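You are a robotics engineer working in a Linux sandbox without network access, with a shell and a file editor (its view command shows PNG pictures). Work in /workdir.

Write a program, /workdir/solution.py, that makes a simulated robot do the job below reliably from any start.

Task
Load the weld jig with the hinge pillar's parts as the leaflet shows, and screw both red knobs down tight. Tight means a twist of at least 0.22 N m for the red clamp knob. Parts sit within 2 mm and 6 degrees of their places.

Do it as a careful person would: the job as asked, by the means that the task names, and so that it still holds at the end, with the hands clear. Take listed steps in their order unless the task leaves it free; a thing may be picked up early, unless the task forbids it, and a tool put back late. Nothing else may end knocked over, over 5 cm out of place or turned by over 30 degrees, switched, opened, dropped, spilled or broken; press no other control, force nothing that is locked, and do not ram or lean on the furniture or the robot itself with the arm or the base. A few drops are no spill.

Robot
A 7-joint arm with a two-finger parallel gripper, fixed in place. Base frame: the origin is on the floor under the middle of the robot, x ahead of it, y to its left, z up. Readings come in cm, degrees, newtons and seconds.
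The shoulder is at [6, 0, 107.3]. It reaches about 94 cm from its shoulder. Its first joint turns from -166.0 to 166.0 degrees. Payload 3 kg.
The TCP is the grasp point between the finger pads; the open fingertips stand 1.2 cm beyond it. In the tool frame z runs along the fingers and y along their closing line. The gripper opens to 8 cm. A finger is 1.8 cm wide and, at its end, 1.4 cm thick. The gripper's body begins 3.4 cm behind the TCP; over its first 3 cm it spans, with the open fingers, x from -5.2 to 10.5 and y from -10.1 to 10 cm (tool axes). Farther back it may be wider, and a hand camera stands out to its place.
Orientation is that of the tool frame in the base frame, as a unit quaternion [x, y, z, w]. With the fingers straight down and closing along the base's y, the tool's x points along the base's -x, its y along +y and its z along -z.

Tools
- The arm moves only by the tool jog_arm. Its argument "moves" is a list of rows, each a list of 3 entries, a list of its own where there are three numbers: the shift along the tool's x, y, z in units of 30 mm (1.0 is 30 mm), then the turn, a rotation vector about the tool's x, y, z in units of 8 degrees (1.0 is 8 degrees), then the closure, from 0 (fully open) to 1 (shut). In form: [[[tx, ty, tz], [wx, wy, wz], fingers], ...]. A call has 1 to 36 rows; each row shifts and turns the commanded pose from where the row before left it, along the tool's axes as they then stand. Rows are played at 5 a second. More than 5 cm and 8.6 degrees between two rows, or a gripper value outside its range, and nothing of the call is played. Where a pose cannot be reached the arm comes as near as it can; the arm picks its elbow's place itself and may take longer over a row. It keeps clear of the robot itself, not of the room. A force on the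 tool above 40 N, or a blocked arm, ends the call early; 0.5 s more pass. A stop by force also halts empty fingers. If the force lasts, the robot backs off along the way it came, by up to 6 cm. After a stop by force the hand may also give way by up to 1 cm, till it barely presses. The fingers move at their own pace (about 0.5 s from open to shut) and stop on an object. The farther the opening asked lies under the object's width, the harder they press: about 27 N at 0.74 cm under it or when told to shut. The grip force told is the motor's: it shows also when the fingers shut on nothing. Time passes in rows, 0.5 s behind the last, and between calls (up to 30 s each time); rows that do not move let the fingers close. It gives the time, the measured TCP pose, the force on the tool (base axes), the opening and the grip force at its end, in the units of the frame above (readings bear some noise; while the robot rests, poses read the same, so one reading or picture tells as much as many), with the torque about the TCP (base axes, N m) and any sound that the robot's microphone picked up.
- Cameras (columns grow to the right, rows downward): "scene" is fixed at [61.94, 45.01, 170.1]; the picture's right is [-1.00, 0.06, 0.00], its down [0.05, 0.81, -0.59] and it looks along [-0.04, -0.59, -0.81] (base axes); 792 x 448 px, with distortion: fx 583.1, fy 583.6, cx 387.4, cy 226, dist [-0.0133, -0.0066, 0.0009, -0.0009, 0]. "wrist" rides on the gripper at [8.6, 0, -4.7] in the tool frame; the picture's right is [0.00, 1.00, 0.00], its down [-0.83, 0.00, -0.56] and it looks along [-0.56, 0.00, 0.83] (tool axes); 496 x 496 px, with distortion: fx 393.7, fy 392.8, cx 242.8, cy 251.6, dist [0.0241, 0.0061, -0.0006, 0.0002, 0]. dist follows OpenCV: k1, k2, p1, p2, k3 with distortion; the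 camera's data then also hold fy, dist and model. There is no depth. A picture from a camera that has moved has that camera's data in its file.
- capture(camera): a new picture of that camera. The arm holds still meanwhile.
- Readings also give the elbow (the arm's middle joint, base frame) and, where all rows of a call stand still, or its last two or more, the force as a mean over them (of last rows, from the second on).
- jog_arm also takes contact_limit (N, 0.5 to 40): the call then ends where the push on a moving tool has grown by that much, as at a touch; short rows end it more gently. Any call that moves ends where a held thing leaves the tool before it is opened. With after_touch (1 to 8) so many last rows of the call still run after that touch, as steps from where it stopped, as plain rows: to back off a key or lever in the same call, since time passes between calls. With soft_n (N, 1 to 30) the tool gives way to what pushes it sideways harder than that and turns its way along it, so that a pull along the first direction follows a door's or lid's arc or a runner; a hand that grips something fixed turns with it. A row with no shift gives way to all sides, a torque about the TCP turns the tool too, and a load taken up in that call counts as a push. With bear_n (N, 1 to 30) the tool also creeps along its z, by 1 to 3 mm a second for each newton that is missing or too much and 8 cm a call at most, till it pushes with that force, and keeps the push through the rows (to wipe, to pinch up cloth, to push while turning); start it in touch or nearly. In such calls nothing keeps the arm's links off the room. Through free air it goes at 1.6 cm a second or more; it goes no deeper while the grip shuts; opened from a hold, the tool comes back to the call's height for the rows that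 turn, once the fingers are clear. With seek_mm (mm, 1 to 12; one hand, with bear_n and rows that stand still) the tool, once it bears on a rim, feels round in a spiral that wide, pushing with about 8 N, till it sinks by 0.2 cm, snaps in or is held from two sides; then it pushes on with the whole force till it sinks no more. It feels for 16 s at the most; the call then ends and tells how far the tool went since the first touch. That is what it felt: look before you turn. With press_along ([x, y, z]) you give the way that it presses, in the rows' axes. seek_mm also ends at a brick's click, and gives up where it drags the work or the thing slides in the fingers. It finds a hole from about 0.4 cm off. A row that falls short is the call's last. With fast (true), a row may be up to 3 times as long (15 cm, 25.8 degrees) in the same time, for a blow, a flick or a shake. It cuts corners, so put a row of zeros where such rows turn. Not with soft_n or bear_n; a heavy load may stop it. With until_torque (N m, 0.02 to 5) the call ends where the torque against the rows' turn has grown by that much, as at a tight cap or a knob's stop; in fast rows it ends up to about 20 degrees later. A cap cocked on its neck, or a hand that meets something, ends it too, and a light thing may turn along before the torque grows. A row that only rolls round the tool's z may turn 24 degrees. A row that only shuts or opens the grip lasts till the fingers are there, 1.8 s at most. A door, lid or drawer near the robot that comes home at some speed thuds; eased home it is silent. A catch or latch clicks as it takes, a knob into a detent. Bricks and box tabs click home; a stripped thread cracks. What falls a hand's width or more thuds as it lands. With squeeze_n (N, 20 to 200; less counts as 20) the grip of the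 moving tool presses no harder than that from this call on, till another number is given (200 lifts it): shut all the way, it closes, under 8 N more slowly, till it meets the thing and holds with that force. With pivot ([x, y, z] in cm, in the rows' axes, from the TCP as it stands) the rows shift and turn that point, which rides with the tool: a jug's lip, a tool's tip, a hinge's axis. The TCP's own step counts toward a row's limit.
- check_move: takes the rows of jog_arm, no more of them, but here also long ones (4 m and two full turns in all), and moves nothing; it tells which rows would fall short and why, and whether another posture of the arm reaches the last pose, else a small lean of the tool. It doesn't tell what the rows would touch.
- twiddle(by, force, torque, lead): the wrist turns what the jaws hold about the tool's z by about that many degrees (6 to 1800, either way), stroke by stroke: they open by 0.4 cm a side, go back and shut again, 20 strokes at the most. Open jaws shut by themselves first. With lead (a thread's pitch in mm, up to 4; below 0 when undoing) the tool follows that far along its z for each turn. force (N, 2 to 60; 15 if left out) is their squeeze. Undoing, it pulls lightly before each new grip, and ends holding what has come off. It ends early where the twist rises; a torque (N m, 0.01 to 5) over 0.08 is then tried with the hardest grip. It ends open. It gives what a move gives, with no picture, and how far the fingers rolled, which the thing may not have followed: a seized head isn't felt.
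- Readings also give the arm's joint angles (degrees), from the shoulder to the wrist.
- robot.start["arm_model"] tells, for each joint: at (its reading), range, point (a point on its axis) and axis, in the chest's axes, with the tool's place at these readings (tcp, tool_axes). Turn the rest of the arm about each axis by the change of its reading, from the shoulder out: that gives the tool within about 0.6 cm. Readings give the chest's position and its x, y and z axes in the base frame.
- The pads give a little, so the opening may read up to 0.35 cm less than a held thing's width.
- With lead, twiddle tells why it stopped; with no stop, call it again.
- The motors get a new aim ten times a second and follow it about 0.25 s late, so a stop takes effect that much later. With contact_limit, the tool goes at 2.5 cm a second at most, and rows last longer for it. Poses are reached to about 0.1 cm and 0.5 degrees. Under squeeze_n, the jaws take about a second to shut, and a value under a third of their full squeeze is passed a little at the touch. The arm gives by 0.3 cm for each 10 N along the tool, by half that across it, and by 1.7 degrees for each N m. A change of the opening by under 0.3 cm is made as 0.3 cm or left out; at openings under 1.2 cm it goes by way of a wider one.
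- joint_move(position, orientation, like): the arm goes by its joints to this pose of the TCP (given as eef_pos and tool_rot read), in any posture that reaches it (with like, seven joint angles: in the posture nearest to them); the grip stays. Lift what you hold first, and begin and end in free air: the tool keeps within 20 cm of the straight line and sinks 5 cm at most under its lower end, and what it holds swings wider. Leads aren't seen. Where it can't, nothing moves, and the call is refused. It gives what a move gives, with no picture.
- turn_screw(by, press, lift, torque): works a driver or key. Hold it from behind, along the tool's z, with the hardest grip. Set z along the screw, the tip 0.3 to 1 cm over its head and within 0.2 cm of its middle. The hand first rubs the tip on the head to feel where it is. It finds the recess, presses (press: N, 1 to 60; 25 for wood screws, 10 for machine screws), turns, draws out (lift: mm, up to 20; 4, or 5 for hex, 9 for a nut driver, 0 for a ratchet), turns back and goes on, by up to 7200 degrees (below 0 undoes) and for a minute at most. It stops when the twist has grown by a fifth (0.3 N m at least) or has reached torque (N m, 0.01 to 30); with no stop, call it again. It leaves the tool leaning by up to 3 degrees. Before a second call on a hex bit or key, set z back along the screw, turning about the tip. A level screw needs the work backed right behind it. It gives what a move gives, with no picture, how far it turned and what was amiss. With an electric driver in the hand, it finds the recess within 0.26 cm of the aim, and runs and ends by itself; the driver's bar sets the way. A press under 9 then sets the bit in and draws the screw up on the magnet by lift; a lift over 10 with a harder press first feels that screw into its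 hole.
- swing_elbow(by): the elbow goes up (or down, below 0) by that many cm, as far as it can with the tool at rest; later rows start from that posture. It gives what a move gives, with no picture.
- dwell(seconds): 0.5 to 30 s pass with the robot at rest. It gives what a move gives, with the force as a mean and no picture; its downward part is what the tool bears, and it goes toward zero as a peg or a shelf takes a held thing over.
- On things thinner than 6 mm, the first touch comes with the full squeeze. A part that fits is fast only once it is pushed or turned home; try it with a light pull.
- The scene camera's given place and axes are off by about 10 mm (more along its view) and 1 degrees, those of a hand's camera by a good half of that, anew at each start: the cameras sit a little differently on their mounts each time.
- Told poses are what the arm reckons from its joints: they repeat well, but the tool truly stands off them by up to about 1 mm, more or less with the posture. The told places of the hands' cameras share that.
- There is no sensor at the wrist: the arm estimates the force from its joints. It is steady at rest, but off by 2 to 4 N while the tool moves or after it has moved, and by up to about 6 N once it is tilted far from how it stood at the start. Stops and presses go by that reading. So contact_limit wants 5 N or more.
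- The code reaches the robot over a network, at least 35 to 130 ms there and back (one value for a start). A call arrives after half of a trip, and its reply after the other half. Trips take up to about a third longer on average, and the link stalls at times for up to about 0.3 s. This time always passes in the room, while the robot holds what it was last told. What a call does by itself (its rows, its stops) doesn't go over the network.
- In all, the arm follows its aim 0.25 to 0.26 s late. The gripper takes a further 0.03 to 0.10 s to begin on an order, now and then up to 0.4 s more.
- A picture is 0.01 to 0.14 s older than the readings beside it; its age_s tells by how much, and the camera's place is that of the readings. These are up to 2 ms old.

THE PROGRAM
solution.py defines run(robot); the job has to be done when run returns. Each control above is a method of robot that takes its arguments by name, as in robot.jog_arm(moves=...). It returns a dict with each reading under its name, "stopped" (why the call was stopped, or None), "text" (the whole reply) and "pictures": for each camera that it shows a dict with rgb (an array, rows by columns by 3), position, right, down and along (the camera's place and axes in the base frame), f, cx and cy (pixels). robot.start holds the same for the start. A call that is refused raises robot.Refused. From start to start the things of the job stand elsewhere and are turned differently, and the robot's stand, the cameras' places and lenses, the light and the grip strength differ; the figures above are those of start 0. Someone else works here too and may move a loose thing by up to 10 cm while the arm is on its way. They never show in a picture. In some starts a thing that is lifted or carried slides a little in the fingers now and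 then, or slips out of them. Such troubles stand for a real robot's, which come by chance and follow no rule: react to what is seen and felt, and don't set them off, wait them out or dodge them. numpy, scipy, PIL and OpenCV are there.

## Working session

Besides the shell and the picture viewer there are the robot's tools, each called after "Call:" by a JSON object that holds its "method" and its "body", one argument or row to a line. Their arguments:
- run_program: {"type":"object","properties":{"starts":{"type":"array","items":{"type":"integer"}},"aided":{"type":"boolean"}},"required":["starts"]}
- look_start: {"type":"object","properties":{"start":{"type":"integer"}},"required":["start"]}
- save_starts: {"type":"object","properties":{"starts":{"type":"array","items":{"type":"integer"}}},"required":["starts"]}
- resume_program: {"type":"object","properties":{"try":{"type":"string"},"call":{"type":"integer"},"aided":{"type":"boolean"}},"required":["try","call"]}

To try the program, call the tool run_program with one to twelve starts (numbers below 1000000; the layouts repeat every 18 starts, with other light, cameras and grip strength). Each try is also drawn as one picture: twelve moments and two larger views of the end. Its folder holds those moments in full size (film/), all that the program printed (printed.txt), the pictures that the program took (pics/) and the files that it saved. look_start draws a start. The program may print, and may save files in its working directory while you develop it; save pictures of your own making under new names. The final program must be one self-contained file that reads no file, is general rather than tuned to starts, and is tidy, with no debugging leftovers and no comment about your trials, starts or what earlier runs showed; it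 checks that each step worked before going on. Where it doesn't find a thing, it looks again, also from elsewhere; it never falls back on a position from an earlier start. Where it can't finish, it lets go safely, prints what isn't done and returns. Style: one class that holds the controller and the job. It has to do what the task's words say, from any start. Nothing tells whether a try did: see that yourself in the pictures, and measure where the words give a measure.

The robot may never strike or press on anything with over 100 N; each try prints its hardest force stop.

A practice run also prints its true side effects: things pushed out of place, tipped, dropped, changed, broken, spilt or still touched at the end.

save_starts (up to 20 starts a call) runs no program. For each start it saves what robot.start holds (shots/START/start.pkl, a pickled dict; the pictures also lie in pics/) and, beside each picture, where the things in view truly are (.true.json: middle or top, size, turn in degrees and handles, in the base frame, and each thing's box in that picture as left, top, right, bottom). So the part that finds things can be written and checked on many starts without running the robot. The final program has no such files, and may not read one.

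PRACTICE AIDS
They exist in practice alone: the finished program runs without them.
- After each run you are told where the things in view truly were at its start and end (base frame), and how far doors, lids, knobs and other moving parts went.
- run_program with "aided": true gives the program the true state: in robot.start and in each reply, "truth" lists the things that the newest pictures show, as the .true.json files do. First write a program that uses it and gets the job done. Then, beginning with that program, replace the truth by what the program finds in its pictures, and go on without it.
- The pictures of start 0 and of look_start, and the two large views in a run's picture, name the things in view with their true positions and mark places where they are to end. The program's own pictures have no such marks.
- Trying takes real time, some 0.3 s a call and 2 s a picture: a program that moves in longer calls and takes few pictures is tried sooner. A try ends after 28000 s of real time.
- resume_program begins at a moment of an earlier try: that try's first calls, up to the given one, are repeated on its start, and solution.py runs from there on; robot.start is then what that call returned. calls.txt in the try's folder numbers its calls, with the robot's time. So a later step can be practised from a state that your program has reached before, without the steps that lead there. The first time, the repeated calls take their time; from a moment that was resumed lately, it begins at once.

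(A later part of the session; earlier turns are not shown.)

```bash
cd /workdir && cat src/b_motion.py
```

```text
class JigLoader:
    """Moves the arm, reads the wrist camera and loads the jig step by step."""

    def __init__(self, robot):
        self.robot = robot
        self.state = robot.start
        self.bias = np.zeros(3)     # offset of the tool's readings from the camera's
        self.shoulder = np.add(robot.start["chest position"], robot.start["arm_model"]["point"][1])
        self.camera = inv(self.tool) @ self.told_eye(robot.start["pictures"]["wrist"])
        self.mount = np.eye(4)      # correction of the camera's told place
        self.bench = 74.0           # height of the bench top, refined on the jig
        self.opening = 8.0          # the opening asked of the fingers
        self.things = []            # all that has been found, each with its kind and pose
        self.aim = self.tool        # the pose asked of the tool
        self.lost = None            # where a part was last known before it went missing
        self.setbacks = 0           # failed attempts since the last part was fitted
        self.dice = np.random.default_rng(0)
        self.tint = None            # the bench's colour in the pictures
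        self.jig = None
        self.held = None
        self.grasp = None

    # ---------------------------------------------------------------- arm

    @property
    def tool(self):
        turn = Rotation.from_quat(self.state["tool_rot"]).as_rotvec(degrees=True)
        return frame(self.state["eef_pos"] + self.bias, turn)

    def unfold(self, poses):
        """Tool poses as position, heading of the camera's side from the arm's direction, and tilt."""
        axis = np.cross(-UP, poses[..., :3, 2])
        tilt = unit(axis) * angle_between(-UP, poses[..., :3, 2])[..., None]
        heading = bearing((frame(turn=-tilt) @ poses)[..., :3, 0]) - bearing(poses[..., :3, 3] - self.shoulder)
        return np.concatenate([poses[..., :3, 3], (heading[..., None] - 45) % 360 + 45, tilt[..., :2]], -1)

    def fold(self, values):
        heading = values[..., 3] + bearing(values[..., :3] - self.shoulder)
        tilt = np.concatenate([values[..., 4:], 0 * values[..., :1]], -1)
        return frame(values[..., :3], tilt) @ spin(heading) @ frame(turn=(180, 0, 0))

    def strain(self, poses):
        """Cost of the arm's posture at tool poses, elbow up; infinite where they are out of reach."""
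        upper, fore = 32.66, 39.28
        along, side = poses[..., :3, 2], poses[..., :3, 0]
        flange = poses[..., :3, 3] - 20.7 * along - self.shoulder
        forearm = unit(flange * (1, 1, 0))
        for _ in range(8):
            offset = unit(forearm - dot(forearm, along)[..., None] * along)
            wrist = flange - 8.8 * offset
            span = norm(wrist, axis=-1)
            bend = np.arccos(np.clip((span ** 2 + fore ** 2 - upper ** 2) / (2 * span * fore), -1, 1))
            slope = (np.arcsin(wrist[..., 2] / span) - bend - np.radians(12.1))[..., None]
            forearm = unit(wrist * (1, 1, 0)) * np.cos(slope) + UP * np.sin(slope)
        roll = np.degrees(np.arctan2(dot(np.cross(side, offset), along), -dot(offset, side)))
        heading = self.unfold(poses)[..., 3]
        roll = 180 - heading + (roll + heading) % 360 - 180
        spare_roll = np.minimum(164 - np.abs(roll + 45), 175 - np.abs(heading - 225))
        spare_span = upper + fore - span
        flexed = angle_between(forearm, along)
        raising = unit(along - dot(forearm, along)[..., None] * forearm)[..., 2]
        possible = (spare_span > 0.25) & (span > 27) & (spare_roll > 17) & (abs(flexed - 80) < 70) & (raising < 0.1)
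        cost = np.maximum(0, 2.5 - spare_span) * 0.6 + np.maximum(0, 40 - spare_roll) * 0.02
        return np.where(possible, cost + np.maximum(0, 25 - flexed) * 0.03, np.inf)

    def rows(self, path):
        """Rows of jog_arm that lead on through the poses of a path."""
        moves = inv(np.concatenate([self.aim[None], path[:-1]])) @ path
        return [[(move[:3, 3] / 3).tolist(), (turn_of(move) / 8).tolist(), 1 - self.opening / 8] for move in moves]

    def line(self, start, goal, step=4.0):
        """Poses on the straight way from start to goal, a row apart."""
        turn = turn_of(inv(start) @ goal)
        shift = goal[:3, 3] - start[:3, 3]
        count = int(max(1, np.ceil(norm(shift) / step), np.ceil(norm(turn) / min(7.5, 3 * step))))
        share = np.arange(1, count + 1)[:, None] / count
        return frame(share * shift) @ start @ frame(turn=share * turn)

    def follow(self, path, **limits):
        """Plays a path; returns why it was stopped, or None. Of the tool's miss at the end, only
        what goes beyond the joints' friction is taken as an error of the pose asked."""
        rows = self.rows(path)
        for first in range(0, len(rows), 36):
            self.state = self.robot.jog_arm(moves=rows[first:first + 36], **limits)
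            if self.state["stopped"]:
                self.aim = self.tool
                return self.state["stopped"]
        miss = inv(path[-1]) @ self.tool
        shift, turn = miss[:3, 3], turn_of(miss)
        self.aim = path[-1] @ frame(shift - 0.6 * np.clip(shift, -0.06, 0.06), turn - 0.6 * np.clip(turn, -0.35, 0.35))
        return None

    def glide(self, goal, step=2.0, **limits):
        return self.follow(self.line(self.aim, goal, step), **limits)

    def rise(self, height, step=0.8):
        self.glide(raised(self.aim, height), step)

    def feel(self, goal, step=0.45, limit=7):
        """Moves slowly to a pose; tells whether it got there without a touch.
        The joints' friction can feign a touch, so a stop counts only if a second go gets no farther."""
        before = None
        while stopped := self.glide(goal, step, contact_limit=limit):
            if "changed" not in stopped or (before is not None and self.near(self.tool, before, 0.25, 2)):
                return False
            before = self.tool
        return True

    def set_fingers(self, opening):
        self.opening = opening
        self.state = self.robot.jog_arm(moves=[[[0, 0, 0], [0, 0, 0], 1 - opening / 8]])

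    # ---------------------------------------------------------------- room to move

    def obstacles(self, without=None):
        """Points on the surfaces of all known things, and on a fence behind the leaflet."""
        clouds = [carry(thing.pose, MODELS[thing.kind].surface) for thing in self.things
                  if thing is not without and thing is not self.held]
        for thing in self.things:
            if thing.kind == "leaflet":
                behind = frame(carry(thing.pose, np.array([[0, 0, 29.7]]))[0], bearing(thing.pose[:3, 0]) * UP)
                clouds += [carry(thing.pose @ frame((0, -1.2, -0.5)), MODELS["leaflet"].surface),
                           carry(behind, grid(steps(60, 5), [3], steps(25, 5)))]
        return np.vstack([np.zeros((0, 3)), *clouds])

    @staticmethod
    def hand(*openings):
        """Boxes of the hand's half, with the finger swept through the openings."""
        finger = FINGER.copy()
        finger[:, 1] += (min(openings) / 2, max(openings) / 2)
        return np.concatenate([finger, PALM])

    @staticmethod
    def distances(poses, boxes, points):
        """Distance, axis by axis, of each point from boxes that are mirrored across y = 0, at each pose."""
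        local = np.moveaxis((points - poses[..., None, :3, 3]) @ poses[..., :3, :3], -1, 0).astype(np.float32, "C")
        local[1] = np.abs(local[1])
        least = np.full(local.shape[1:], np.inf, np.float32)
        for middle, half in zip(boxes.mean(2).tolist(), (np.ptp(boxes, axis=2) / 2).tolist()):
            apart = [np.abs(local[axis] - middle[axis]) - half[axis] for axis in range(3)]
            least = np.minimum(least, np.maximum(np.maximum(apart[0], apart[1]), apart[2]))
        return least

    def distance(self, poses, boxes, points):
        return self.distances(poses, boxes, points).min(initial=np.inf)

    def headroom(self, poses, boxes):
        """Height of the mirrored boxes' lowest corner over the bench."""
        upward = poses[..., 2, :3].copy()
        upward[..., 1] = -np.abs(upward[..., 1])
        lowest = (upward @ boxes.mean(2).T - np.abs(upward) @ np.ptp(boxes, axis=2).T / 2).min(-1)
        return poses[..., 2, 3] + lowest - self.bench

    @staticmethod
    def lifts(poses, boxes, points, margin=1.45):
        """How far each pose has to go up for the mirrored boxes to pass over all points."""
        local = np.moveaxis((points - poses[:, None, :3, 3]) @ poses[:, :3, :3], -1, 0).astype(np.float32, "C")
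        upward = poses[:, 2, :3].T[..., None]
        rate = (1 / np.where(np.abs(upward) < 1e-5, 1e-5, upward)).astype(np.float32, "C")
        lift = np.full(len(poses), -np.inf)
        for box in np.reshape(paired(*boxes.reshape(-1, 6)), (-1, 3, 2, 1, 1)).astype(np.float32):
            first, second = (local - box[:, 0] + margin) * rate, (local - box[:, 1] - margin) * rate
            enter, leave = np.minimum(first, second).max(0), np.maximum(first, second).min(0)
            lift = np.maximum(lift, leave.max(1, where=leave > enter, initial=-np.inf))
        return lift

    def detours(self, start, end):
        """Ways round: inward for the empty hand, along the jig's front or back with a part."""
        if not self.held:
            middle = (start + end) / 2
            return [[middle + bulge * unit((self.shoulder - middle) * (1, 1, 0))] for bulge in (0, 6, 12)]
        first, last = carry(inv(self.jig.pose), np.array([start, end]))[:, 0]
        corners = [np.clip(first, min(last, -24), max(last, 24)), last]
        return [[]] + [[self.on_jig(x, y) for x in corners[skip:]] for y in (-11.5, 11.5) for skip in (0, 1)]

    def crossing(self, goal, corners, cloud):
        """Poses that lead by some corners to a place over the goal, clear of all things, and their cost.
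        A part is carried slowly, and no higher than it has to be."""
        start, end = self.unfold(self.aim), self.unfold(goal)
        corners = np.array([start[:3], *corners, end[:3]])[:, :2]
        marks = np.r_[0, np.cumsum(norm(np.diff(corners, axis=0), axis=1) + 1e-6)]
        step = 1.8 if self.held else 3.5
        count = int(max(marks[-1] / step, norm(end[3:] - start[3:]) / 6)) + 4
        share = (1 - np.cos(np.linspace(0, np.pi, count))) / 4 + np.linspace(0, 0.5, count)
        values = start + share[:, None] * (end - start)
        values[:, :2] = np.transpose([np.interp(share * marks[-1], marks, each) for each in corners.T])
        poses = self.fold(values)
        loads = [(poses, self.hand(self.state["finger_gap"]))]
        if self.held:
            loads.append((poses @ self.grasp.part, MODELS[self.held.kind].bounds[None]))
        floor = np.max([(2.8 if self.held else 5.2) - self.headroom(*load) for load in loads], 0)
        lift = np.max([floor, *(self.lifts(*load, cloud) for load in loads)], 0)
        heights = values[:, 2] + np.where((share % 1 > 0) & bool(self.held), lift, np.maximum(lift, 0))
        apart = np.abs(np.subtract.outer(np.arange(count), np.arange(count)))
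        heights = (heights - 0.8 * step * np.maximum(apart - 1, 0)).max(1)
        over = np.maximum(heights - values[:, 2] - floor, 0)
        values[:, 2] = heights
        poses = self.fold(values)
        cost = marks[-1] + 50 * np.isinf(self.strain(poses[1:-1])).sum()
        if self.held:
            on_jig = np.abs(carry(inv(self.jig.pose), values[:, :3])[:, :2]) < MODELS["jig"].bounds[:2, 1] + 1
            cost += marks[-1] * (over + 3 * on_jig.all(1)).mean()
        return poses, cost + np.maximum(lift, 0).max()

    def route(self, goal):
        """Path up, across and down to a goal that keeps the hand and its load clear of all things."""
        cloud = self.obstacles()
        cloud = cloud[cloud[:, 2] > self.bench + (1.4 if self.held else 3.8)]
        cloud = cloud[np.argsort(-cloud[:, 2])]
        cloud = cloud[np.unique(np.rint(cloud[:, :2] / 0.5), axis=0, return_index=True)[1]]
        ways = [self.crossing(goal, corners, cloud) for corners in self.detours(self.aim[:3, 3], goal[:3, 3])]
        corners = [self.aim, *min(ways, key=lambda way: way[1])[0], goal]
        return np.concatenate([self.line(*leg, 2.6 if self.held else 4.5) for leg in zip(corners, corners[1:])])

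    def way_out(self, tool, opening):
        """The direction in which the open fingers best leave a pose: upward, or more along themselves."""
        ways = unit(np.linspace(unit(UP - tool[2, 1] * tool[:3, 1]), -tool[:3, 2], 4))
        hand, cloud = self.hand(opening), self.obstacles()
        paths = frame(np.arange(0.5, 4, 0.5)[:, None] * ways[:, None]) @ tool
        room = [min(self.distance(path, hand, cloud), self.headroom(path, hand).min(), 0.15) for path in paths]
        return ways[np.argmax(np.round(room, 1))]

    def lift_elbow(self):
        """Swings the elbow back up if it has wandered to one side."""
        wrist = carry(self.tool, -20.7 * UP[None])[0] - self.shoulder
        if abs(unit(np.cross(UP, wrist)) @ (self.state["elbow"] - self.shoulder)) > 9:
            self.state = self.robot.swing_elbow(by=25)
            self.aim = self.tool

    def travel(self, goal):
        """Goes to a pose through free air; tells whether the tool got there, and with what it held."""
        for _ in range(3):
            if not self.held:
                self.lift_elbow()
            stopped = self.follow(self.route(goal))
            if self.held and not self.holding():
                return False
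            if stopped:
                self.rise(3)
            elif self.near(self.tool, goal, 1.2, 3):
                return True
        return False

    @staticmethod
    def near(pose, other, distance, angle):
        offset = inv(other) @ pose
        return norm(offset[:3, 3]) < distance and norm(turn_of(offset)) < angle

    def viewpoints(self, target, distance, slants=(0, 15, 30, 45), headings=range(90, 361, 30)):
        """Tool poses from which the camera looks at a point, the steepest and nearest first."""
        turn, slant = grid(headings, slants).T
        lean = angle_between(UP, self.camera[:3, 2])
        poses = spin(turn + bearing(target - self.shoulder)) @ frame(turn=(180, 0, 0))
        poses = poses @ frame(turn=np.outer(lean - slant, (0, 1, 0)))
        eyes = poses @ self.camera
        poses = frame(target - distance * eyes[:, :3, 2] - eyes[:, :3, 3]) @ poses
        cost = self.strain(poses) + slant / 30 + np.abs(self.unfold(poses) - self.unfold(self.tool))[:, 3] / 200
        around = target + circle(0, 0, 0.8, 0, 6)
        cost += [2 * self.hidden(around, eye).mean() for eye in (poses @ self.camera)[:, :3, 3]]
        cost += 0.2 * self.setbacks * self.dice.random(len(cost))
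        cloud, hand = self.obstacles(), self.hand(0, 8)
        return [poses[i] for i in np.argsort(cost) if np.isfinite(cost[i])
                and self.headroom(poses[i], hand) > 6 and self.distance(poses[i], hand, cloud) > 2]

    def look_at(self, target, distance, **choice):
        """Takes a picture of a point from the best place that can be reached, or returns None."""
        for pose in self.viewpoints(np.asarray(target, float), distance, **choice)[:3]:
            if self.travel(pose):
                return self.look()
        return None
```

```bash
cd /workdir && cat src/e_plan.py
```

```text
    # ---------------------------------------------------------------- choosing a grasp

    def grasps(self, kind, grip):
        """Tool poses on a pair of faces, in the part's frame, and what each costs in firmness."""
        axis, middle, length, height, _ = grip
        folds = MODELS[kind].folds
        faces = frame(middle, {"x": (0, 0, 90), "y": (0, 0, 0), "z": (90, 0, 0)}[axis])
        along, upward, pitch, flip = grid(steps(min(length, 3) + 0.5, 0.5 if length > 1 else 0.2),
                                          steps(height + 1.05, 0.15 if height < 2.5 else 0.4),
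                                          np.arange(0, 15 if folds > 2 and axis == "z" else 360, 7.5),
                                          [0] if folds > 1 and axis != "z" and not any(middle[:2]) else (0, 180)).T
        tools = frame(np.c_[along, 0 * along, upward]) @ spin(flip) @ frame(turn=(180, 0, 0))
        tools = tools @ frame(turn=np.outer(pitch, (0, 1, 0)))
        pad = grid(steps(0.8, 0.2), [0], np.arange(-0.5, 1.11, 0.2))
        spots = np.abs(carry(tools, pad))
        touch = np.clip(0.5 + ((length, height) - spots[..., ::2]) / 0.2, 0, 1).prod(-1)
        area = touch.sum(1)
        centres = touch @ pad / np.maximum(area, 1e-6)[:, None]
        tools = faces @ tools
        lever = dot(carry(tools, centres[:, None])[:, 0] - MODELS[kind].body.mean(0), faces[:3, 0])
        cost = 4 * (1 - area / area.max()) ** 2 + 0.8 * norm(centres - (0, 0, 0.3), axis=1) ** 2
        cost += 1.5 * centres[:, 0] ** 2 + (1.5 if kind == "channel" else 0.08) * lever ** 2
        firm = area > 0.35 * area.max()
        return tools[firm], cost[firm]

    @staticmethod
    def tightness(room):
        return np.where(room < 0.1, np.inf, 8 * np.maximum(0, 0.35 - room) ** 2 + 0.8 * np.maximum(0, 0.6 - room) ** 2)

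    def stances(self, poses, tools, boxes, cloud, lean):
        """The ways to have the tool at each grasp of a part that may lie at any of some poses."""
        stances = poses[:, None].astype(np.float32) @ tools.astype(np.float32)
        cost = np.full(stances.shape[:2], np.inf)
        usable = (stances[..., 2, 2] < -np.cos(np.radians(lean))) & (self.headroom(stances, boxes) > 0.1)
        chosen = stances[usable]
        heading, tilt = self.unfold(chosen)[:, 3], norm(self.unfold(chosen)[:, 4:], axis=1)
        cost[usable] = (self.strain(chosen) + tilt / 60 + (tilt / 60) ** 2 + np.abs(heading - 180) / 300
                        + self.tightness(self.headroom(chosen, boxes) + 0.15))
        near = norm(cloud[:, None, :2] - np.unique(poses[:, :2, 3].round(), axis=0), axis=2).min(1) < 30
        return SimpleNamespace(poses=stances, cost=cost, boxes=boxes, cloud=cloud[near], room=np.full(cost.shape, 0.6))

    def cheapest(self, cost, sides):
        """The grasp, and its stance on each side, with the least cost. The room around a stance is
        only measured once it leads; the point that comes nearest is then held against all the others."""
        for _ in range(400):
            totals = [side.cost + self.tightness(side.room) for side in sides]
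            total = cost + sum(each.min(0) for each in totals)
            best = total.argmin()
            if not np.isfinite(total[best]):
                break
            choice, settled = [each[:, best].argmin() for each in totals], True
            for side, each, stance in zip(sides, totals, choice):
                apart = self.distances(side.poses[stance, best], side.boxes, side.cloud)
                if apart.min(initial=np.inf) < side.room[stance, best] - 0.02:
                    live = np.isfinite(each + total)
                    nearest = self.distances(side.poses[live], side.boxes, side.cloud[[apart.argmin()]])[:, 0]
                    side.room[live] = np.minimum(side.room[live], nearest)
                    settled = False
            if settled:
                return total[best], best, choice
        return None

    def plan(self, thing, grip, goals, prices, leans, slack=1.2, skew=(0, 0, 0)):
        """Best way to take a thing by a pair of faces and to set it down at one of the goal poses, or None.
        Each goal has its price; the tool may lean so far where it takes and where it puts. The fingers come
        down with some slack; with a skew they are turned by that much to the faces, and turn the thing as they close."""
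        model, width, spread = MODELS[thing.kind], grip[4], thing.kind == "channel"
        take, release = (2.6, 3.4) if spread else (max(width + slack, 1.3), max(width + 0.7, 1.3))
        take = min(8, take + norm(skew) / 15)
        tools, cost = self.grasps(thing.kind, grip)
        closing = tools[0, :3, 1]
        starts = thing.pose @ model.twins
        if thing.kind == "tube" and thing.pose[2, 2] < 0.5:
            starts = np.concatenate([starts, starts @ frame(2 * model.middle, (180, 0, 0))])
        starts = starts[np.abs(starts[:, 2, :3] @ closing) < 0.8]
        ends = (goals[:, None] @ model.twins).reshape(-1, 4, 4)
        kept = np.unique(ends.round(3) + 0, axis=0, return_index=True)[1]
        kept = kept[np.abs(ends[kept, 2, :3] @ closing) < (0.03 if model.folds > 2 and grip[0] != "z" else 0.36)]
        if not len(starts) or not len(kept):
            return None
        ends, goal = ends[kept], kept // model.folds
        askew = tools.copy()
        askew[:, :3, :3] = (frame(turn=skew) @ tools)[:, :3, :3]
        cloud = self.obstacles(without=thing)
        taking = self.stances(starts, askew, self.hand(width, take), cloud, leans[0])
        able = np.isfinite(taking.cost).any(0)
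        if not able.any():
            return None
        tools, askew, cost = tools[able], askew[able], cost[able]
        taking.poses, taking.cost, taking.room = taking.poses[:, able], taking.cost[:, able], taking.room[:, able]
        putting = self.stances(raised(ends, 0.1), tools, self.hand(width, release), cloud, leans[1])
        putting.cost += prices[goal, None]
        across = np.abs(dot(model.surface - grip[1], closing))
        beside = across < width / 2 + 1.2 if spread else across > width / 2 + 0.05
        checks = [(tools, self.hand(take, take if spread else width)[:len(FINGER)], model.surface[beside]),
                  (tools, PALM, model.surface)] + [(askew, self.hand(take), model.surface)] * any(skew)
        sides = [SimpleNamespace(poses=poses[None], cost=np.zeros((1, len(tools))), boxes=boxes, cloud=points,
                                 room=np.full((1, len(tools)), 0.6)) for poses, boxes, points in checks]
        found = self.cheapest(cost + 0.7 * self.setbacks * self.dice.random(len(cost)), [taking, putting, *sides])
        if not found:
            return None
        total, best, (start, end, *_) = found
        return SimpleNamespace(cost=total + norm(skew) / 15, start=starts[start], end=ends[end], goal=goal[end],
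                               tool=askew[best], part=inv(tools[best]), width=width, take=take, release=release)

    def plan_fitting(self, thing, seats):
        """Best way to bring a thing straight to one of the seats, or None."""
        goals = np.array([self.seat_pose(seat) for seat in seats])
        prices = 0.01 * norm((goals - thing.pose)[:, :3, 3], axis=1)
        return self.plan(thing, GRIPS[thing.kind][0], goals, prices, (55, 10 if thing.kind == "knob" else 55))

    def landings(self, thing, closing):
        """Yields poses over a level top in which a thing can be let go, and their prices. It may be left
        turned about the fingers' closing line, short of a rest, as long as it falls into that rest by itself."""
        model = MODELS[thing.kind]
        for tilt, side, moves in [(0, 0, 0)] + RESTS.get(thing.kind, []) * (not self.stands(thing)):
            rest = min(tipped(tilt, side) @ model.twins, key=lambda twin: round(abs(twin[2, :3] @ closing), 3))
            for short in (0, 15, -15, 30, -30, 45, -45, 58, -58, 68, -68):
                angles = np.copysign(np.arange(abs(short) + 8), short)
                poses = rest @ frame(turn=np.outer(angles, closing)) @ frame(-model.balance)
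                heights = -carry(poses, model.hull)[..., 2].min(1)
                if short == 0 or np.all(np.diff(heights[3:]) > 0):
                    for fall in (0, 1.2):
                        yield raised(poses[abs(short)], heights[abs(short)] + fall), 10 * moves + abs(short) / 25 + fall

    def plan_staging(self, thing, spot):
        """Best way to move a thing to a spot on the bench, as near to upright as can be, or None.
        A tipped part is best left with its top toward the robot. If the fingers find no room,
        they are tried less wide open, and then askew."""
        upward, plans = thing.pose[2, :3], []
        for slack, angle in ((1.2, 0), (0.5, 0), (1, 15), (1, 30)):
            for number, grip in enumerate(GRIPS[thing.kind]):
                closing = np.eye(3)["xyz".index(grip[0])]
                poses, prices = map(np.array, zip(*self.landings(thing, closing)))
                goals = (frame(spot) @ spin(np.arange(0, 360, 45))[:, None] @ poses).reshape(-1, 4, 4)
                outward = np.maximum(goals[:, :3, 2] @ unit((spot - self.shoulder) * (1, 1, 0)) + 0.5, 0)
                prices = np.tile(prices, 8) + 2 * outward * (np.tile(prices, 8) >= 10) + (number > 0)
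                axes = [upward, -upward, np.cross(closing, upward), np.cross(upward, closing)]
                for axis in axes[:1 if angle == 0 else 2 if self.stands(thing) else 4]:
                    plans.append(self.plan(thing, grip, goals, prices, (80, 95), slack, angle * unit(axis)))
                best = min(filter(None, plans), key=lambda plan: plan.cost, default=None)
                if best and best.cost < 3:
                    break
            if best or thing.kind == "channel":
                break
        return best

    def plan_nudge(self, thing):
        """A pose at which the shut fingers touch the top of a thing, and a shift that
        draws it from there to where it has more room; or None."""
        model, hand = MODELS[thing.kind], self.hand(0)
        own, balance = carry(thing.pose, model.surface), carry(thing.pose, model.balance[None])[0]
        cloud = self.obstacles(without=thing)
        cloud = cloud[(cloud[:, 2] > own[:, 2].min() + 0.35) & (norm(cloud - balance, axis=1) < 30)]
        x, y, heading = grid(steps(1.2, 0.4), steps(1.2, 0.4), np.arange(90, 361, 22.5)).T
        tools = self.fold(np.c_[balance + np.c_[x, y, 0 * x], heading, 0 * x, 0 * x])
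        tools = raised(tools, np.maximum(self.lifts(tools, hand[:1], own, -0.1), -9) + 0.1)
        cost = self.strain(tools) + np.hypot(x, y) + self.tightness(self.headroom(tools, hand))
        shifts = np.vstack([circle(0, 0, length, 0, 16) for length in (1.5, 3, 4.5)])
        room = [np.min(norm((cloud - balance - shift)[:, :2], axis=1) - cloud[:, 2] + balance[2], initial=8)
                for shift in shifts]
        merit = room + 0.1 * norm(shifts, axis=1) + 0.5 * self.setbacks * self.dice.random(len(shifts))
        inner = balance + 0.9 * (own - balance) + 0.15 * UP
        for shift in shifts[np.argsort(-merit)]:
            if self.hidden(inner, inner + shift, thing).mean() < 0.05 and self.over_bench(balance + shift, 4):
                way = frame(np.outer(np.linspace(0, 1, 5), shift))
                for i in np.argsort(cost)[:np.isfinite(cost).sum():2]:
                    if all(self.distance(step @ tools[i], hand, cloud) > 0.15 for step in way):
                        return tools[i], shift
        return None

    def stands(self, thing):
        """Whether a part stands upright on the bench."""
        return thing.pose[2, 2] > 0.999 and thing.pose[2, 3] < self.bench + 0.1

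    def seat_pose(self, seat):
        return self.jig.pose @ frame(seat[:3], seat[3] * UP)
```

```bash
cd /workdir && cat src/f_job.py
```

```text
    # ---------------------------------------------------------------- handling a part

    def holding(self):
        """Whether the fingers' gap is that of the held part."""
        width = self.grasp.width
        return max(0.4 * width, width - 0.5) < self.state["finger_gap"] < width + 0.5

    def measure_hold(self, wide=True):
        """Measures how the held part lies in the fingers; returns the share of its edges that fits."""
        view, thing = self.look(), self.held
        steady = self.fit([view], thing, thing.pose, [0.03] * 3 + [0.5] * 3, view.tool, reaches=(3, 2))[1]
        pose, share = self.locate(view, thing, thing.pose, (0.3, 0.1, 0.3, 2, 4, 2), view.tool)
        if share < 0.55 and wide:
            wider = self.locate(view, thing, thing.pose, (0.8, 0.1, 0.8, 2, 10, 2), view.tool, step=0.22)
            pose, share = wider if wider[1] > share + 0.1 else (pose, share)
        if share > max(steady + 0.1, 0.4 if wide else 0.55):
            thing.pose, self.grasp.part = pose, inv(view.tool) @ pose
        return max(share, steady)

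    def check_hold(self):
        """Whether the held part is felt and seen in the fingers."""
        return self.holding() and self.measure_hold() > 0.4

    def holding_at(self, pose):
        """The tool's pose that puts the held part at a pose."""
        return pose @ inv(self.grasp.part)

    def let_go(self):
        """Frees the held part and draws the hand back from it."""
        self.set_fingers(self.grasp.release)
        self.held.pose, self.held = self.tool @ self.grasp.part, None
        self.glide(frame(3 * self.way_out(self.tool, self.grasp.release)) @ self.aim, 0.6)
        self.glide(raised(self.aim @ frame((0, 0, -2)), 2))

    def set_down(self, tool):
        """Takes the tool to a pose where the held part touches down, and lets go.
        Tells whether the part was still in the fingers then."""
        if self.holding() and not self.travel(raised(tool, 3)) and self.holding():
            tool = raised(self.aim, self.bench + 1.3 - self.aim[2, 3])
        if self.holding() and self.feel(raised(tool, 0.8)):
            self.feel(raised(tool, 0.05), 0.25)
        kept = self.holding()
        self.let_go()
        return kept

    def put_back(self):
        """Gives up a hold. The part, if it is still there, goes back to where it was taken; it is then looked for."""
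        thing = self.held
        self.setbacks += self.holding()
        self.set_down(self.grasp.start @ self.grasp.tool)
        self.forget(thing)

    def pick(self, thing, plan):
        """Looks at a part from close by, grips it as planned and lifts it; tells whether it is in the fingers."""
        self.set_fingers(plan.take)
        if not self.travel(raised(plan.start @ plan.tool @ frame((0, 0, -4)), 4)):
            self.setbacks += 1
            return False
        pose, share = self.locate(self.look(), thing, plan.start, (0.5, 0.5, 0, 0, 0, 4))
        if share < (0.35 if thing.examined else 0.72 if MODELS[thing.kind].folds == 1 else 0.5):
            self.forget(thing)
            return False
        thing.pose = plan.start = pose
        grip = pose @ plan.tool
        back = self.way_out(grip, plan.take)
        self.glide(frame(4 * back) @ grip)
        if self.feel(frame(0.8 * back) @ grip):
            self.feel(grip, 0.25)
        if not self.near(self.tool, grip, 0.35, 3):
            self.glide(frame(5 * back) @ self.aim, 0.8)
            self.setbacks += 1
            self.forget(thing)
            return False
        self.set_fingers(5.6 if thing.kind == "channel" else 0)
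        self.held, self.grasp = thing, plan
        miss = (inv(self.tool) @ grip)[:3, 3]
        plan.part = frame(miss * (1, 0, 1)) @ plan.part
        if self.holding() and self.feel(raised(self.aim, 3), 0.5, 16):
            if self.check_hold():
                return True
            self.put_back()
        else:
            self.setbacks += 1
            self.let_go()
            self.forget(thing)
        return False

    def nudge(self, thing):
        """Draws a part that the fingers can't get round into the open, with their tips on its top."""
        plan = self.plan_nudge(thing)
        if plan:
            tool, shift = plan
            self.set_fingers(0)
            if self.travel(raised(tool, 3)):
                if not self.feel(raised(tool, -0.3), 0.25):
                    self.rise(-0.12)
                    self.feel(frame(shift) @ self.aim, 0.3, 15)
                self.rise(4)

    def stage(self, thing):
        """Moves a part that can't go straight to its seat to a spot where it is easier to take."""
        spot = self.free_spot(thing)
        plan = self.plan_staging(thing, spot) if spot is not None else None
        if not plan:
            self.nudge(thing)
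            self.setbacks += 1
            self.forget(thing)
        elif self.pick(thing, plan):
            if self.travel(self.holding_at(raised(plan.end, 3))):
                self.measure_hold()
            if self.set_down(self.holding_at(plan.end)) and plan.end[2, 2] > 0.999:
                thing.pose, thing.staged, thing.examined = plan.end, True, False
            else:
                self.forget(thing)

    def is_seated(self, kind, pose, seat, slack=1.0):
        model = MODELS[kind]
        offset = max(inv(seat) @ pose @ model.twins, key=np.trace)
        turn = turn_of(offset) * (1, 1, model.folds <= 2)
        return norm(offset[:2, 3]) < 0.25 * slack and abs(offset[2, 3]) < 0.28 * slack and norm(turn) < 4 * slack

    def has_room(self, tool):
        """Whether the hand can stand at a pose and open there."""
        boxes = self.hand(self.grasp.width, self.grasp.release)
        return np.isfinite(self.strain(tool)) and self.distance(tool, boxes, self.obstacles()) > -0.05

    def lower(self, pose):
        """Lowers the held part from the tips of its pins to a pose; tells whether it went down.
        Where it rubs on the way, it is eased a little and goes on."""
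        kind, goal = self.held.kind, self.holding_at(raised(pose, 0.1))
        if self.feel(raised(goal, ENTRY[kind] - 1), 0.2):
            for shift in circle(0, 0, 0.05, 0.15, 4):
                if self.feel(goal, 0.35, 8) or not self.holding() or self.near(self.tool, goal, 0.25, 3):
                    break
                goal = self.holding_at(raised(frame(shift * (1, 1, 0)) @ pose, 0.1))
                self.glide(raised(goal, self.tool[2, 3] - goal[2, 3] + shift[2]))
        if not self.holding():
            return False
        self.measure_hold(wide=False)
        return self.is_seated(kind, self.held.pose, raised(self.grasp.end, 0.1), 1.4)

    def start_thread(self, pose):
        """Sets the held knob on its stud and turns it a little; a light pull tells whether it took."""
        self.feel(self.holding_at(raised(pose, 0.2)), 0.15)
        height = (self.tool @ self.grasp.part)[2, 3] - pose[2, 3] - 0.08
        turned = self.holding_at(raised(pose, height) @ spin(np.arange(0, -61, -6)))
        return (self.holding() and not self.follow(turned)
                and not self.feel(raised(self.aim, 0.8), 0.1) and self.holding())

    def insert(self):
        """Carries the held part over its seat and brings it onto the pins, trying again if it catches."""
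        kind, end = self.held.kind, self.grasp.end
        hover = raised(end, max(ENTRY[kind] + 1, self.bench + 6.2 - end[2, 3]))
        if not self.travel(self.holding_at(hover)):
            return False
        for shift in [(0, 0, 0), (0, 0, 0), *circle(0, 0, 0.17, 0, 4)]:
            if not self.check_hold() or not self.has_room(self.holding_at(raised(end, 0.1))):
                return False
            pose = frame(shift) @ end
            self.glide(self.holding_at(frame(shift) @ hover), 1.0)
            if self.holding() and self.feel(self.holding_at(raised(pose, ENTRY[kind] + 0.35))):
                if self.start_thread(pose) if kind == "knob" else self.lower(pose):
                    return True
            if self.holding():
                self.rise(self.holding_at(hover)[2, 3] - self.aim[2, 3], 0.5)
        return False

    def tighten(self, seat):
        """Screws down the knob that stands on a stud; tells whether the twist rose as asked."""
        self.set_fingers(5.2)
        centred = self.fold(np.array([*raised(seat, 2.7)[:3, 3], 180, 0, 0]))
        if not self.travel(raised(centred, 4)) or not self.feel(centred):
            return False
        roll = self.state["joint angles"][6]
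        for torque in KNOB_TORQUES:
            self.state = self.robot.twiddle(by=1800, lead=1.25, torque=torque)
            if self.state["stopped"]:
                break
        tight = "twist" in (self.state["stopped"] or "")
        self.aim = self.tool
        rolled = self.state["joint angles"][6] - roll
        rolled += (turn_of(inv(centred) @ self.aim)[2] - rolled + 180) % 360 - 180
        self.follow(self.aim @ spin(np.linspace(0, -rolled, int(abs(rolled) / 7) + 2)))
        self.rise(5)
        return tight

    def inspect(self, thing, seat):
        """Looks whether a part sits on its seat, from elsewhere too if need be."""
        for headings in (None, (120, 150), (210, 240)):
            view = self.look_at(seat[:3, 3], 18, slants=(15, 30), headings=headings) if headings else self.look()
            if view:
                pose, share = self.locate(view, thing, seat, (0.2, 0.2, 0.2, 2, 2, 3))
                self.strip(view, without=thing)
                if share > 0.5 and self.is_seated(thing.kind, pose, seat) and self.evidence([view], thing, pose) > 0:
                    return True
        return False

    # ---------------------------------------------------------------- the job

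    def open_seats(self, kind):
        taken = [thing.seat for thing in self.things if thing.kind == kind]
        return [seat for seat in SEATS[kind] if seat not in taken]

    def seat_under(self, thing):
        """The open seat that a part is found on, or None. A knob may stand anywhere on its thread."""
        for seat in self.open_seats(thing.kind):
            for height in (0, 0.5, 1) if thing.kind == "knob" else [0]:
                if self.is_seated(thing.kind, thing.pose, raised(self.seat_pose(seat), height), 1.2):
                    return seat
        return None

    def bring(self, thing):
        """Takes a part to one of the open seats and returns that seat; or, failing that, nearer to being fitted."""
        seats = self.open_seats(thing.kind)
        plan = self.plan_fitting(thing, seats) if self.stands(thing) or thing.kind == "channel" else None
        if not plan or plan.cost > 7 + 5 * thing.staged + 2 * self.setbacks:
            self.stage(thing)
        elif self.pick(thing, plan):
            if not self.insert():
                self.put_back()
                return None
            self.let_go()
            if thing.kind == "knob" or self.inspect(thing, plan.end):
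                return seats[plan.goal]
            self.setbacks += 1
            self.forget(thing)
        return None

    def advance(self, thing):
        """One attempt to get a loose part fitted."""
        seat = self.seat_under(thing) or self.bring(thing)
        if seat:
            pose = self.seat_pose(seat)
            if thing.kind != "knob" or (self.tighten(pose) and self.inspect(thing, pose)):
                thing.pose, thing.seat, self.setbacks = pose, seat, 0
            else:
                self.setbacks += 1
                self.forget(thing)

    def load(self, kind):
        """Fills all seats of a kind, first with the parts that have fallen; tells whether that worked."""
        for _ in range(3 * len(SEATS[kind]) + 14):
            if not self.open_seats(kind) or self.setbacks > 7:
                break
            if self.lost is not None or not self.loose(kind):
                self.search(kind)
            if self.loose(kind):
                self.advance(max(self.loose(kind), key=lambda part: (not self.stands(part), part.staged, part.share)))
            else:
                self.setbacks += 3
        return not self.open_seats(kind)

    def work(self):
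        """Does the job; returns what could not be done, or None."""
        if not self.find_jig():
            return "the jig was not found"
        self.find_leaflet()
        if not self.calibrate():
            return "the jig could not be measured"
        self.survey()
        for kind in SEATS:
            self.search(kind)
        for step, kind in enumerate(SEATS):
            if not self.load(kind):
                return "not fitted: " + ", ".join(list(SEATS)[step:])
        return None

    def run(self):
        try:
            undone = self.work()
        except self.robot.Refused as refusal:
            undone = f"the robot refused a move ({refusal})"
        self.aim = self.tool
        if self.held:
            self.put_back()
        self.rise(max(0, self.bench + 22 - self.aim[2, 3]), 2)
        print(f"Not done: {undone}." if undone else "The jig is loaded and both knobs are tight.")


def run(robot):
    JigLoader(robot).run()
```

```bash
cd /workdir && cat src/c_vision.py
```

```text
    # ---------------------------------------------------------------- pictures

    @staticmethod
    def told_eye(picture):
        axes = Rotation.from_matrix(np.c_[picture["right"], picture["down"], picture["along"]])
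        return frame(picture["position"], axes.as_rotvec(degrees=True))

    def look(self):
        """Takes a wrist picture and derives its tints and its field of edge directions."""
        picture = self.robot.capture(camera="wrist")["pictures"]["wrist"]
        lens = np.array([[picture["f"], 0, picture["cx"]], [0, picture["fy"], picture["cy"]], [0, 0, 1.0]])
        rgb = np.asarray(picture["rgb"], np.float32)
        maps = cv2.initUndistortRectifyMap(lens, np.array(picture["dist"], float), None, lens,
                                           rgb.shape[1::-1], cv2.CV_32FC1)
        image = cv2.GaussianBlur(cv2.remap(rgb, *maps, cv2.INTER_CUBIC, borderMode=cv2.BORDER_REPLICATE), (0, 0), 0.6)
        smooth = np.maximum(cv2.GaussianBlur(image, (0, 0), 0.8), 0)
        across, down = (cv2.Sobel(smooth, -1, *order, scale=1 / 8) for order in ((1, 0), (0, 1)))
        power = dot(across, across) + dot(down, down)
        floor = 5 * np.median(power) + (0.012 * smooth.mean(2)) ** 2 + 0.3
        field = (dot(across, across) - dot(down, down) + 2j * dot(across, down)) / (power + floor)
        levels = np.log(smooth + 8)
        eye = self.told_eye(picture)
        if self.held:
            self.held.pose = eye @ inv(self.camera) @ self.grasp.part
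        return SimpleNamespace(image=image, field=field.astype(np.complex64), blurred={}, lens=lens, eye=eye,
                               tool=eye @ inv(self.camera), reading=self.tool, gap=self.state["finger_gap"],
                               red=levels[..., 0] - levels[..., 1], blue=levels[..., 2] - levels[..., 1])

    def project(self, view, points, pose=np.eye(4)):
        local = carry(inv(view.eye @ self.mount) @ pose, points)
        return local[..., :2] / np.maximum(local[..., 2:], 0.5) * np.diag(view.lens)[:2] + view.lens[:2, 2]

    def back_project(self, view, pixels, height):
        """Points at a height that show at these pixels."""
        eye = view.eye @ self.mount
        rays = np.c_[pixels, np.ones(len(pixels))] @ inv(view.lens).T @ eye[:3, :3].T
        return eye[:3, 3] + rays * (height - eye[2, 3]) / np.minimum(rays[:, 2:], -0.05)

    @staticmethod
    def sample(layer, pixels):
        """Values of a picture's layer at pixels; zero outside the picture."""
        index = np.rint(pixels).astype(int)
        column, row = np.clip(index[..., 0], 0, layer.shape[1] - 1), np.clip(index[..., 1], 0, layer.shape[0] - 1)
        return layer[row, column] * ((column == index[..., 0]) & (row == index[..., 1]))

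    @staticmethod
    def screened(points, eye, boxes, rods=(), margin=-0.012):
        """Which points lie behind boxes or rods, as seen from one eye or from an eye for each."""
        ray = eye - points
        ray[np.abs(ray) < 1e-9] = 1e-9
        cuts = ((boxes + (-margin, margin))[None] - points[:, None, :, None]) / ray[:, None, :, None]
        enter, leave = np.minimum(cuts[..., 0], cuts[..., 1]).max(2), np.maximum(cuts[..., 0], cuts[..., 1]).min(2)
        hidden = ((leave > enter) & (leave > 0) & (enter < 1)).any(1)
        for x, y, radius, low, high in rods:
            offset, square = points[:, :2] - (x, y), dot(ray[:, :2], ray[:, :2])
            nearest = -dot(offset, ray[:, :2]) / square
            chord = np.sqrt(np.maximum(nearest ** 2 - (dot(offset, offset) - (radius + margin) ** 2) / square, 0))
            ends = np.sort((np.array([low - margin, high + margin]) - points[:, 2:]) / ray[:, 2:])
            enter, leave = np.maximum(nearest - chord, ends[:, 0]), np.minimum(nearest + chord, ends[:, 1])
            hidden |= (leave > enter) & (leave > 0) & (enter < 1)
        return hidden

    def finger_boxes(self, view):
        boxes = self.hand(view.gap)[:len(FINGER)].reshape(-1, 6)
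        return np.reshape(paired(*boxes), (-1, 3, 2))

    def sketch(self, model, eye, creases=False):
        """Points and tangents on the edges, and on request the other lines, that a model shows to an eye."""
        lines = model.lines if creases else model.edges
        points, tangents = [lines[:, :3]], [lines[:, 3:]]
        for x, y, radius, low, high in model.rods:
            toward = eye[:2] - (x, y)
            heights = np.arange(low + 0.12, high - 0.2, 0.2)
            for side in (-1, 1):
                angle = np.radians(bearing(toward)) + side * np.arccos(min(1, radius / norm(toward)))
                points.append(grid([x + radius * np.cos(angle)], [y + radius * np.sin(angle)], heights))
                tangents.append(np.tile(UP, (len(heights), 1)))
        points, tangents = np.vstack(points), np.vstack(tangents)
        shown = ~self.screened(points, eye, model.boxes, model.rods)
        return points[shown], tangents[shown]

    def hidden(self, points, eyes, without=None):
        """Which points lie behind known things, as seen from one eye or from an eye for each."""
        hidden, eyes = np.zeros(len(points), bool), np.atleast_2d(eyes)
        middle = points.mean(0)
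        radius, way = norm(points - middle, axis=1).max(), unit(eyes.mean(0) - middle)
        for thing in self.things:
            model, own = MODELS[thing.kind], inv(thing.pose)
            aside = norm(np.cross(self.middle(thing.kind, thing.pose) - middle, way))
            if thing is not without and aside < model.radius + radius:
                hidden |= self.screened(carry(own, points), carry(own, eyes), model.boxes, model.rods, -0.06)
        return hidden

    def outline(self, view, thing, pose, creases=False):
        """Points and tangents on the edges of a thing that a picture would show at this pose."""
        eye = (view.eye @ self.mount)[None, :3, 3]
        points, tangents = self.sketch(MODELS[thing.kind], carry(inv(pose), eye)[0], creases)
        pixels = self.project(view, points, pose)
        shown = np.all((pixels > 4) & (pixels < np.array(view.field.shape[::-1]) - 5), axis=1)
        if shown.any():
            shown &= ~self.hidden(carry(pose, points), eye[0], without=thing)
            shown &= ~self.screened(carry(inv(view.tool) @ pose, points), carry(inv(view.tool), eye)[0],
                                    self.finger_boxes(view), margin=0.08)
        return points[shown], tangents[shown]

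    def normals(self, view, points, tangents, pose):
        pixels = self.project(view, points, pose)
        along = unit(self.project(view, points + 0.01 * tangents, pose) - pixels)
        return pixels, along[..., ::-1] * (-1, 1)

    def agreement(self, field, pixels, normals):
        """From 1 where a clear edge with that normal runs through a pixel, to -1 where it runs across."""
        return (self.sample(field, pixels) * (normals[..., 0] - 1j * normals[..., 1]) ** 2).real

    def match(self, view, thing, pose, reach):
        """Looks for the picture's edge within reach pixels of each point of a thing's outline."""
        points, tangents = self.outline(view, thing, pose)
        if len(points) < 12:
            return None
        pixels, normals = self.normals(view, points, tangents, pose)
        offsets = steps(reach + 1.5, 0.5)
        profile = 0
        for side in (-1, 0, 1):
            spots = ((pixels + side * normals[:, ::-1] * (1, -1))[:, None] + offsets[:, None] * normals[:, None])
            profile = profile + cv2.remap(view.image, spots.astype(np.float32), None, cv2.INTER_CUBIC,
                                          borderMode=cv2.BORDER_REPLICATE)
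        slope = norm(profile[:, 3:] - profile[:, :-3], axis=2)
        offsets = (offsets[3:] + offsets[:-3]) / 2
        peaks = (slope[:, 1:-1] >= slope[:, :-2]) & (slope[:, 1:-1] > slope[:, 2:])
        merit = peaks * np.sqrt(slope[:, 1:-1]) * np.exp(-0.5 * (offsets[1:-1] / (0.8 * reach)) ** 2)
        best = merit.argmax(1) + 1
        before, at, after = (slope[np.arange(len(best)), best + shift] for shift in (-1, 0, 1))
        miss = offsets[best] + np.clip(0.25 * (before - after) / np.minimum(before - 2 * at + after, -1e-6), -0.5, 0.5)
        found = pixels + miss[:, None] * normals
        weight = np.maximum(self.agreement(view.field, found, normals), 0) * peaks.any(1)
        return SimpleNamespace(view=view, points=points, normals=normals, found=found, weight=weight, miss=miss)

    def solve(self, matches, pose, prior, basis, spread, scale, calibrate=False):
        """Pose that best explains matched edges and lies near the prior one. Its spread is given
        along and about the axes of a basis. On request the camera's mount is solved for as well."""
        spread = np.r_[spread[:3], np.radians(spread[3:]), [1, 1, 1, 0.02, 0.02, 0.02] if calibrate else [0] * 6]
        stiffness = 1 / np.maximum(spread, 1e-6) ** 2
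        for _ in range(3):
            drift = [inv(basis) @ pose @ inv(prior) @ basis, self.mount if calibrate else np.eye(4)]
            drift = np.concatenate([np.r_[move[:3, 3], np.radians(turn_of(move))] for move in drift])
            hessian, gradient = np.diag(stiffness), stiffness * drift
            for seen in matches:
                eye = seen.view.eye @ self.mount
                local = carry(inv(eye) @ pose, seen.points)
                error = dot(self.project(seen.view, seen.points, pose) - seen.found, seen.normals)
                pull = seen.normals * np.diag(seen.view.lens)[:2] / local[:, 2:]
                pull = np.c_[pull, -dot(pull, local[:, :2]) / local[:, 2]]
                based = pull @ (inv(eye) @ basis)[:3, :3]
                rates = np.c_[based, np.cross(carry(inv(basis) @ pose, seen.points), based),
                              -pull, -np.cross(local, pull)]
                weight = seen.weight ** 2 / (scale ** 2 + error ** 2) / 6
                hessian += rates.T @ (rates * weight[:, None])
                gradient += rates.T @ (weight * error)
            change = -np.linalg.solve(hessian, gradient)
            pose = basis @ frame(change[:3], np.degrees(change[3:6])) @ inv(basis) @ pose
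            if calibrate:
                self.mount = self.mount @ frame(change[6:9], np.degrees(change[9:]))
        return pose

    def fit(self, views, thing, pose, spread, basis=None, prior=None, reaches=(6, 4, 3, 2), calibrate=False):
        """Draws a thing's outline onto the pictures' edges. Returns its pose and the share that fits."""
        basis = frame(pose[:3, 3]) if basis is None else basis
        prior = pose if prior is None else prior
        for reach in (*reaches, None):
            matches = [seen for view in views if (seen := self.match(view, thing, pose, reach or 2))]
            if not matches:
                return pose, 0.0
            if reach:
                pose = self.solve(matches, pose, prior, basis, spread, 0.25 * reach, calibrate)
        fits = np.concatenate([seen.weight * np.exp(-0.5 * seen.miss ** 2) for seen in matches])
        return pose, float(fits.sum() / max(len(fits), 30))

    @staticmethod
    def blurred(view, blur):
        if blur not in view.blurred:
            view.blurred[blur] = sum(part * cv2.GaussianBlur(layer.copy(), (0, 0), blur) for part, layer in
                                     ((1, view.field.real), (1j, view.field.imag)))
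        return view.blurred[blur]

    def scan(self, view, thing, typical, poses, blur):
        """Rough scores of many poses that all show the same edges as a typical one."""
        points, tangents = self.outline(view, thing, typical)
        if len(points) < 12:
            return np.zeros(len(poses))
        chosen = np.linspace(0, len(points) - 1, min(len(points), 120)).astype(int)
        normals = self.normals(view, points[chosen], tangents[chosen], typical)[1]
        return self.agreement(self.blurred(view, blur), self.project(view, points[chosen], poses), normals).mean(1)

    @staticmethod
    def distinct(model, poses, scores, count, apart):
        """The best poses that lie apart from each other."""
        corners = grid(*model.bounds) * ((0, 0, 1) if model.folds > 2 else 1)
        marks, chosen = carry(poses, corners), []
        free = np.isfinite(scores)
        while free.any() and len(chosen) < count:
            chosen.append(np.where(free, scores, -np.inf).argmax())
            for twin in carry(poses[chosen[-1]] @ model.twins[:2], corners):
                free &= norm(marks - twin, axis=2).max(1) > apart
        return poses[chosen]

    def locate(self, view, thing, pose, spread, basis=None, step=0.15):
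        """Finds a thing near a pose, up to twice its spread away. Returns its pose and the share that fits."""
        model = MODELS[thing.kind]
        basis = frame(pose[:3, 3]) if basis is None else basis
        turn_step = np.degrees(1.5 * step / model.radius)
        ranges = [steps(2 * limit, size) for limit, size in zip(spread, [step] * 3 + [turn_step] * 3)]
        widest = np.argsort([-len(values) for values in ranges])[:3]
        moves = grid(*(values if axis in widest else [0] for axis, values in enumerate(ranges)))
        poses = basis @ frame(moves[:, :3], moves[:, 3:]) @ inv(basis) @ pose
        scores = self.scan(view, thing, pose, poses, 2.0) - 0.004 * np.sum((moves / np.maximum(spread, 1e-6)) ** 2, 1)
        starts = [pose, *self.distinct(model, poses, scores, 3, 2 * step)]
        return max((self.fit([view], thing, start, spread, basis, pose) for start in starts), key=lambda fit: fit[1])
```

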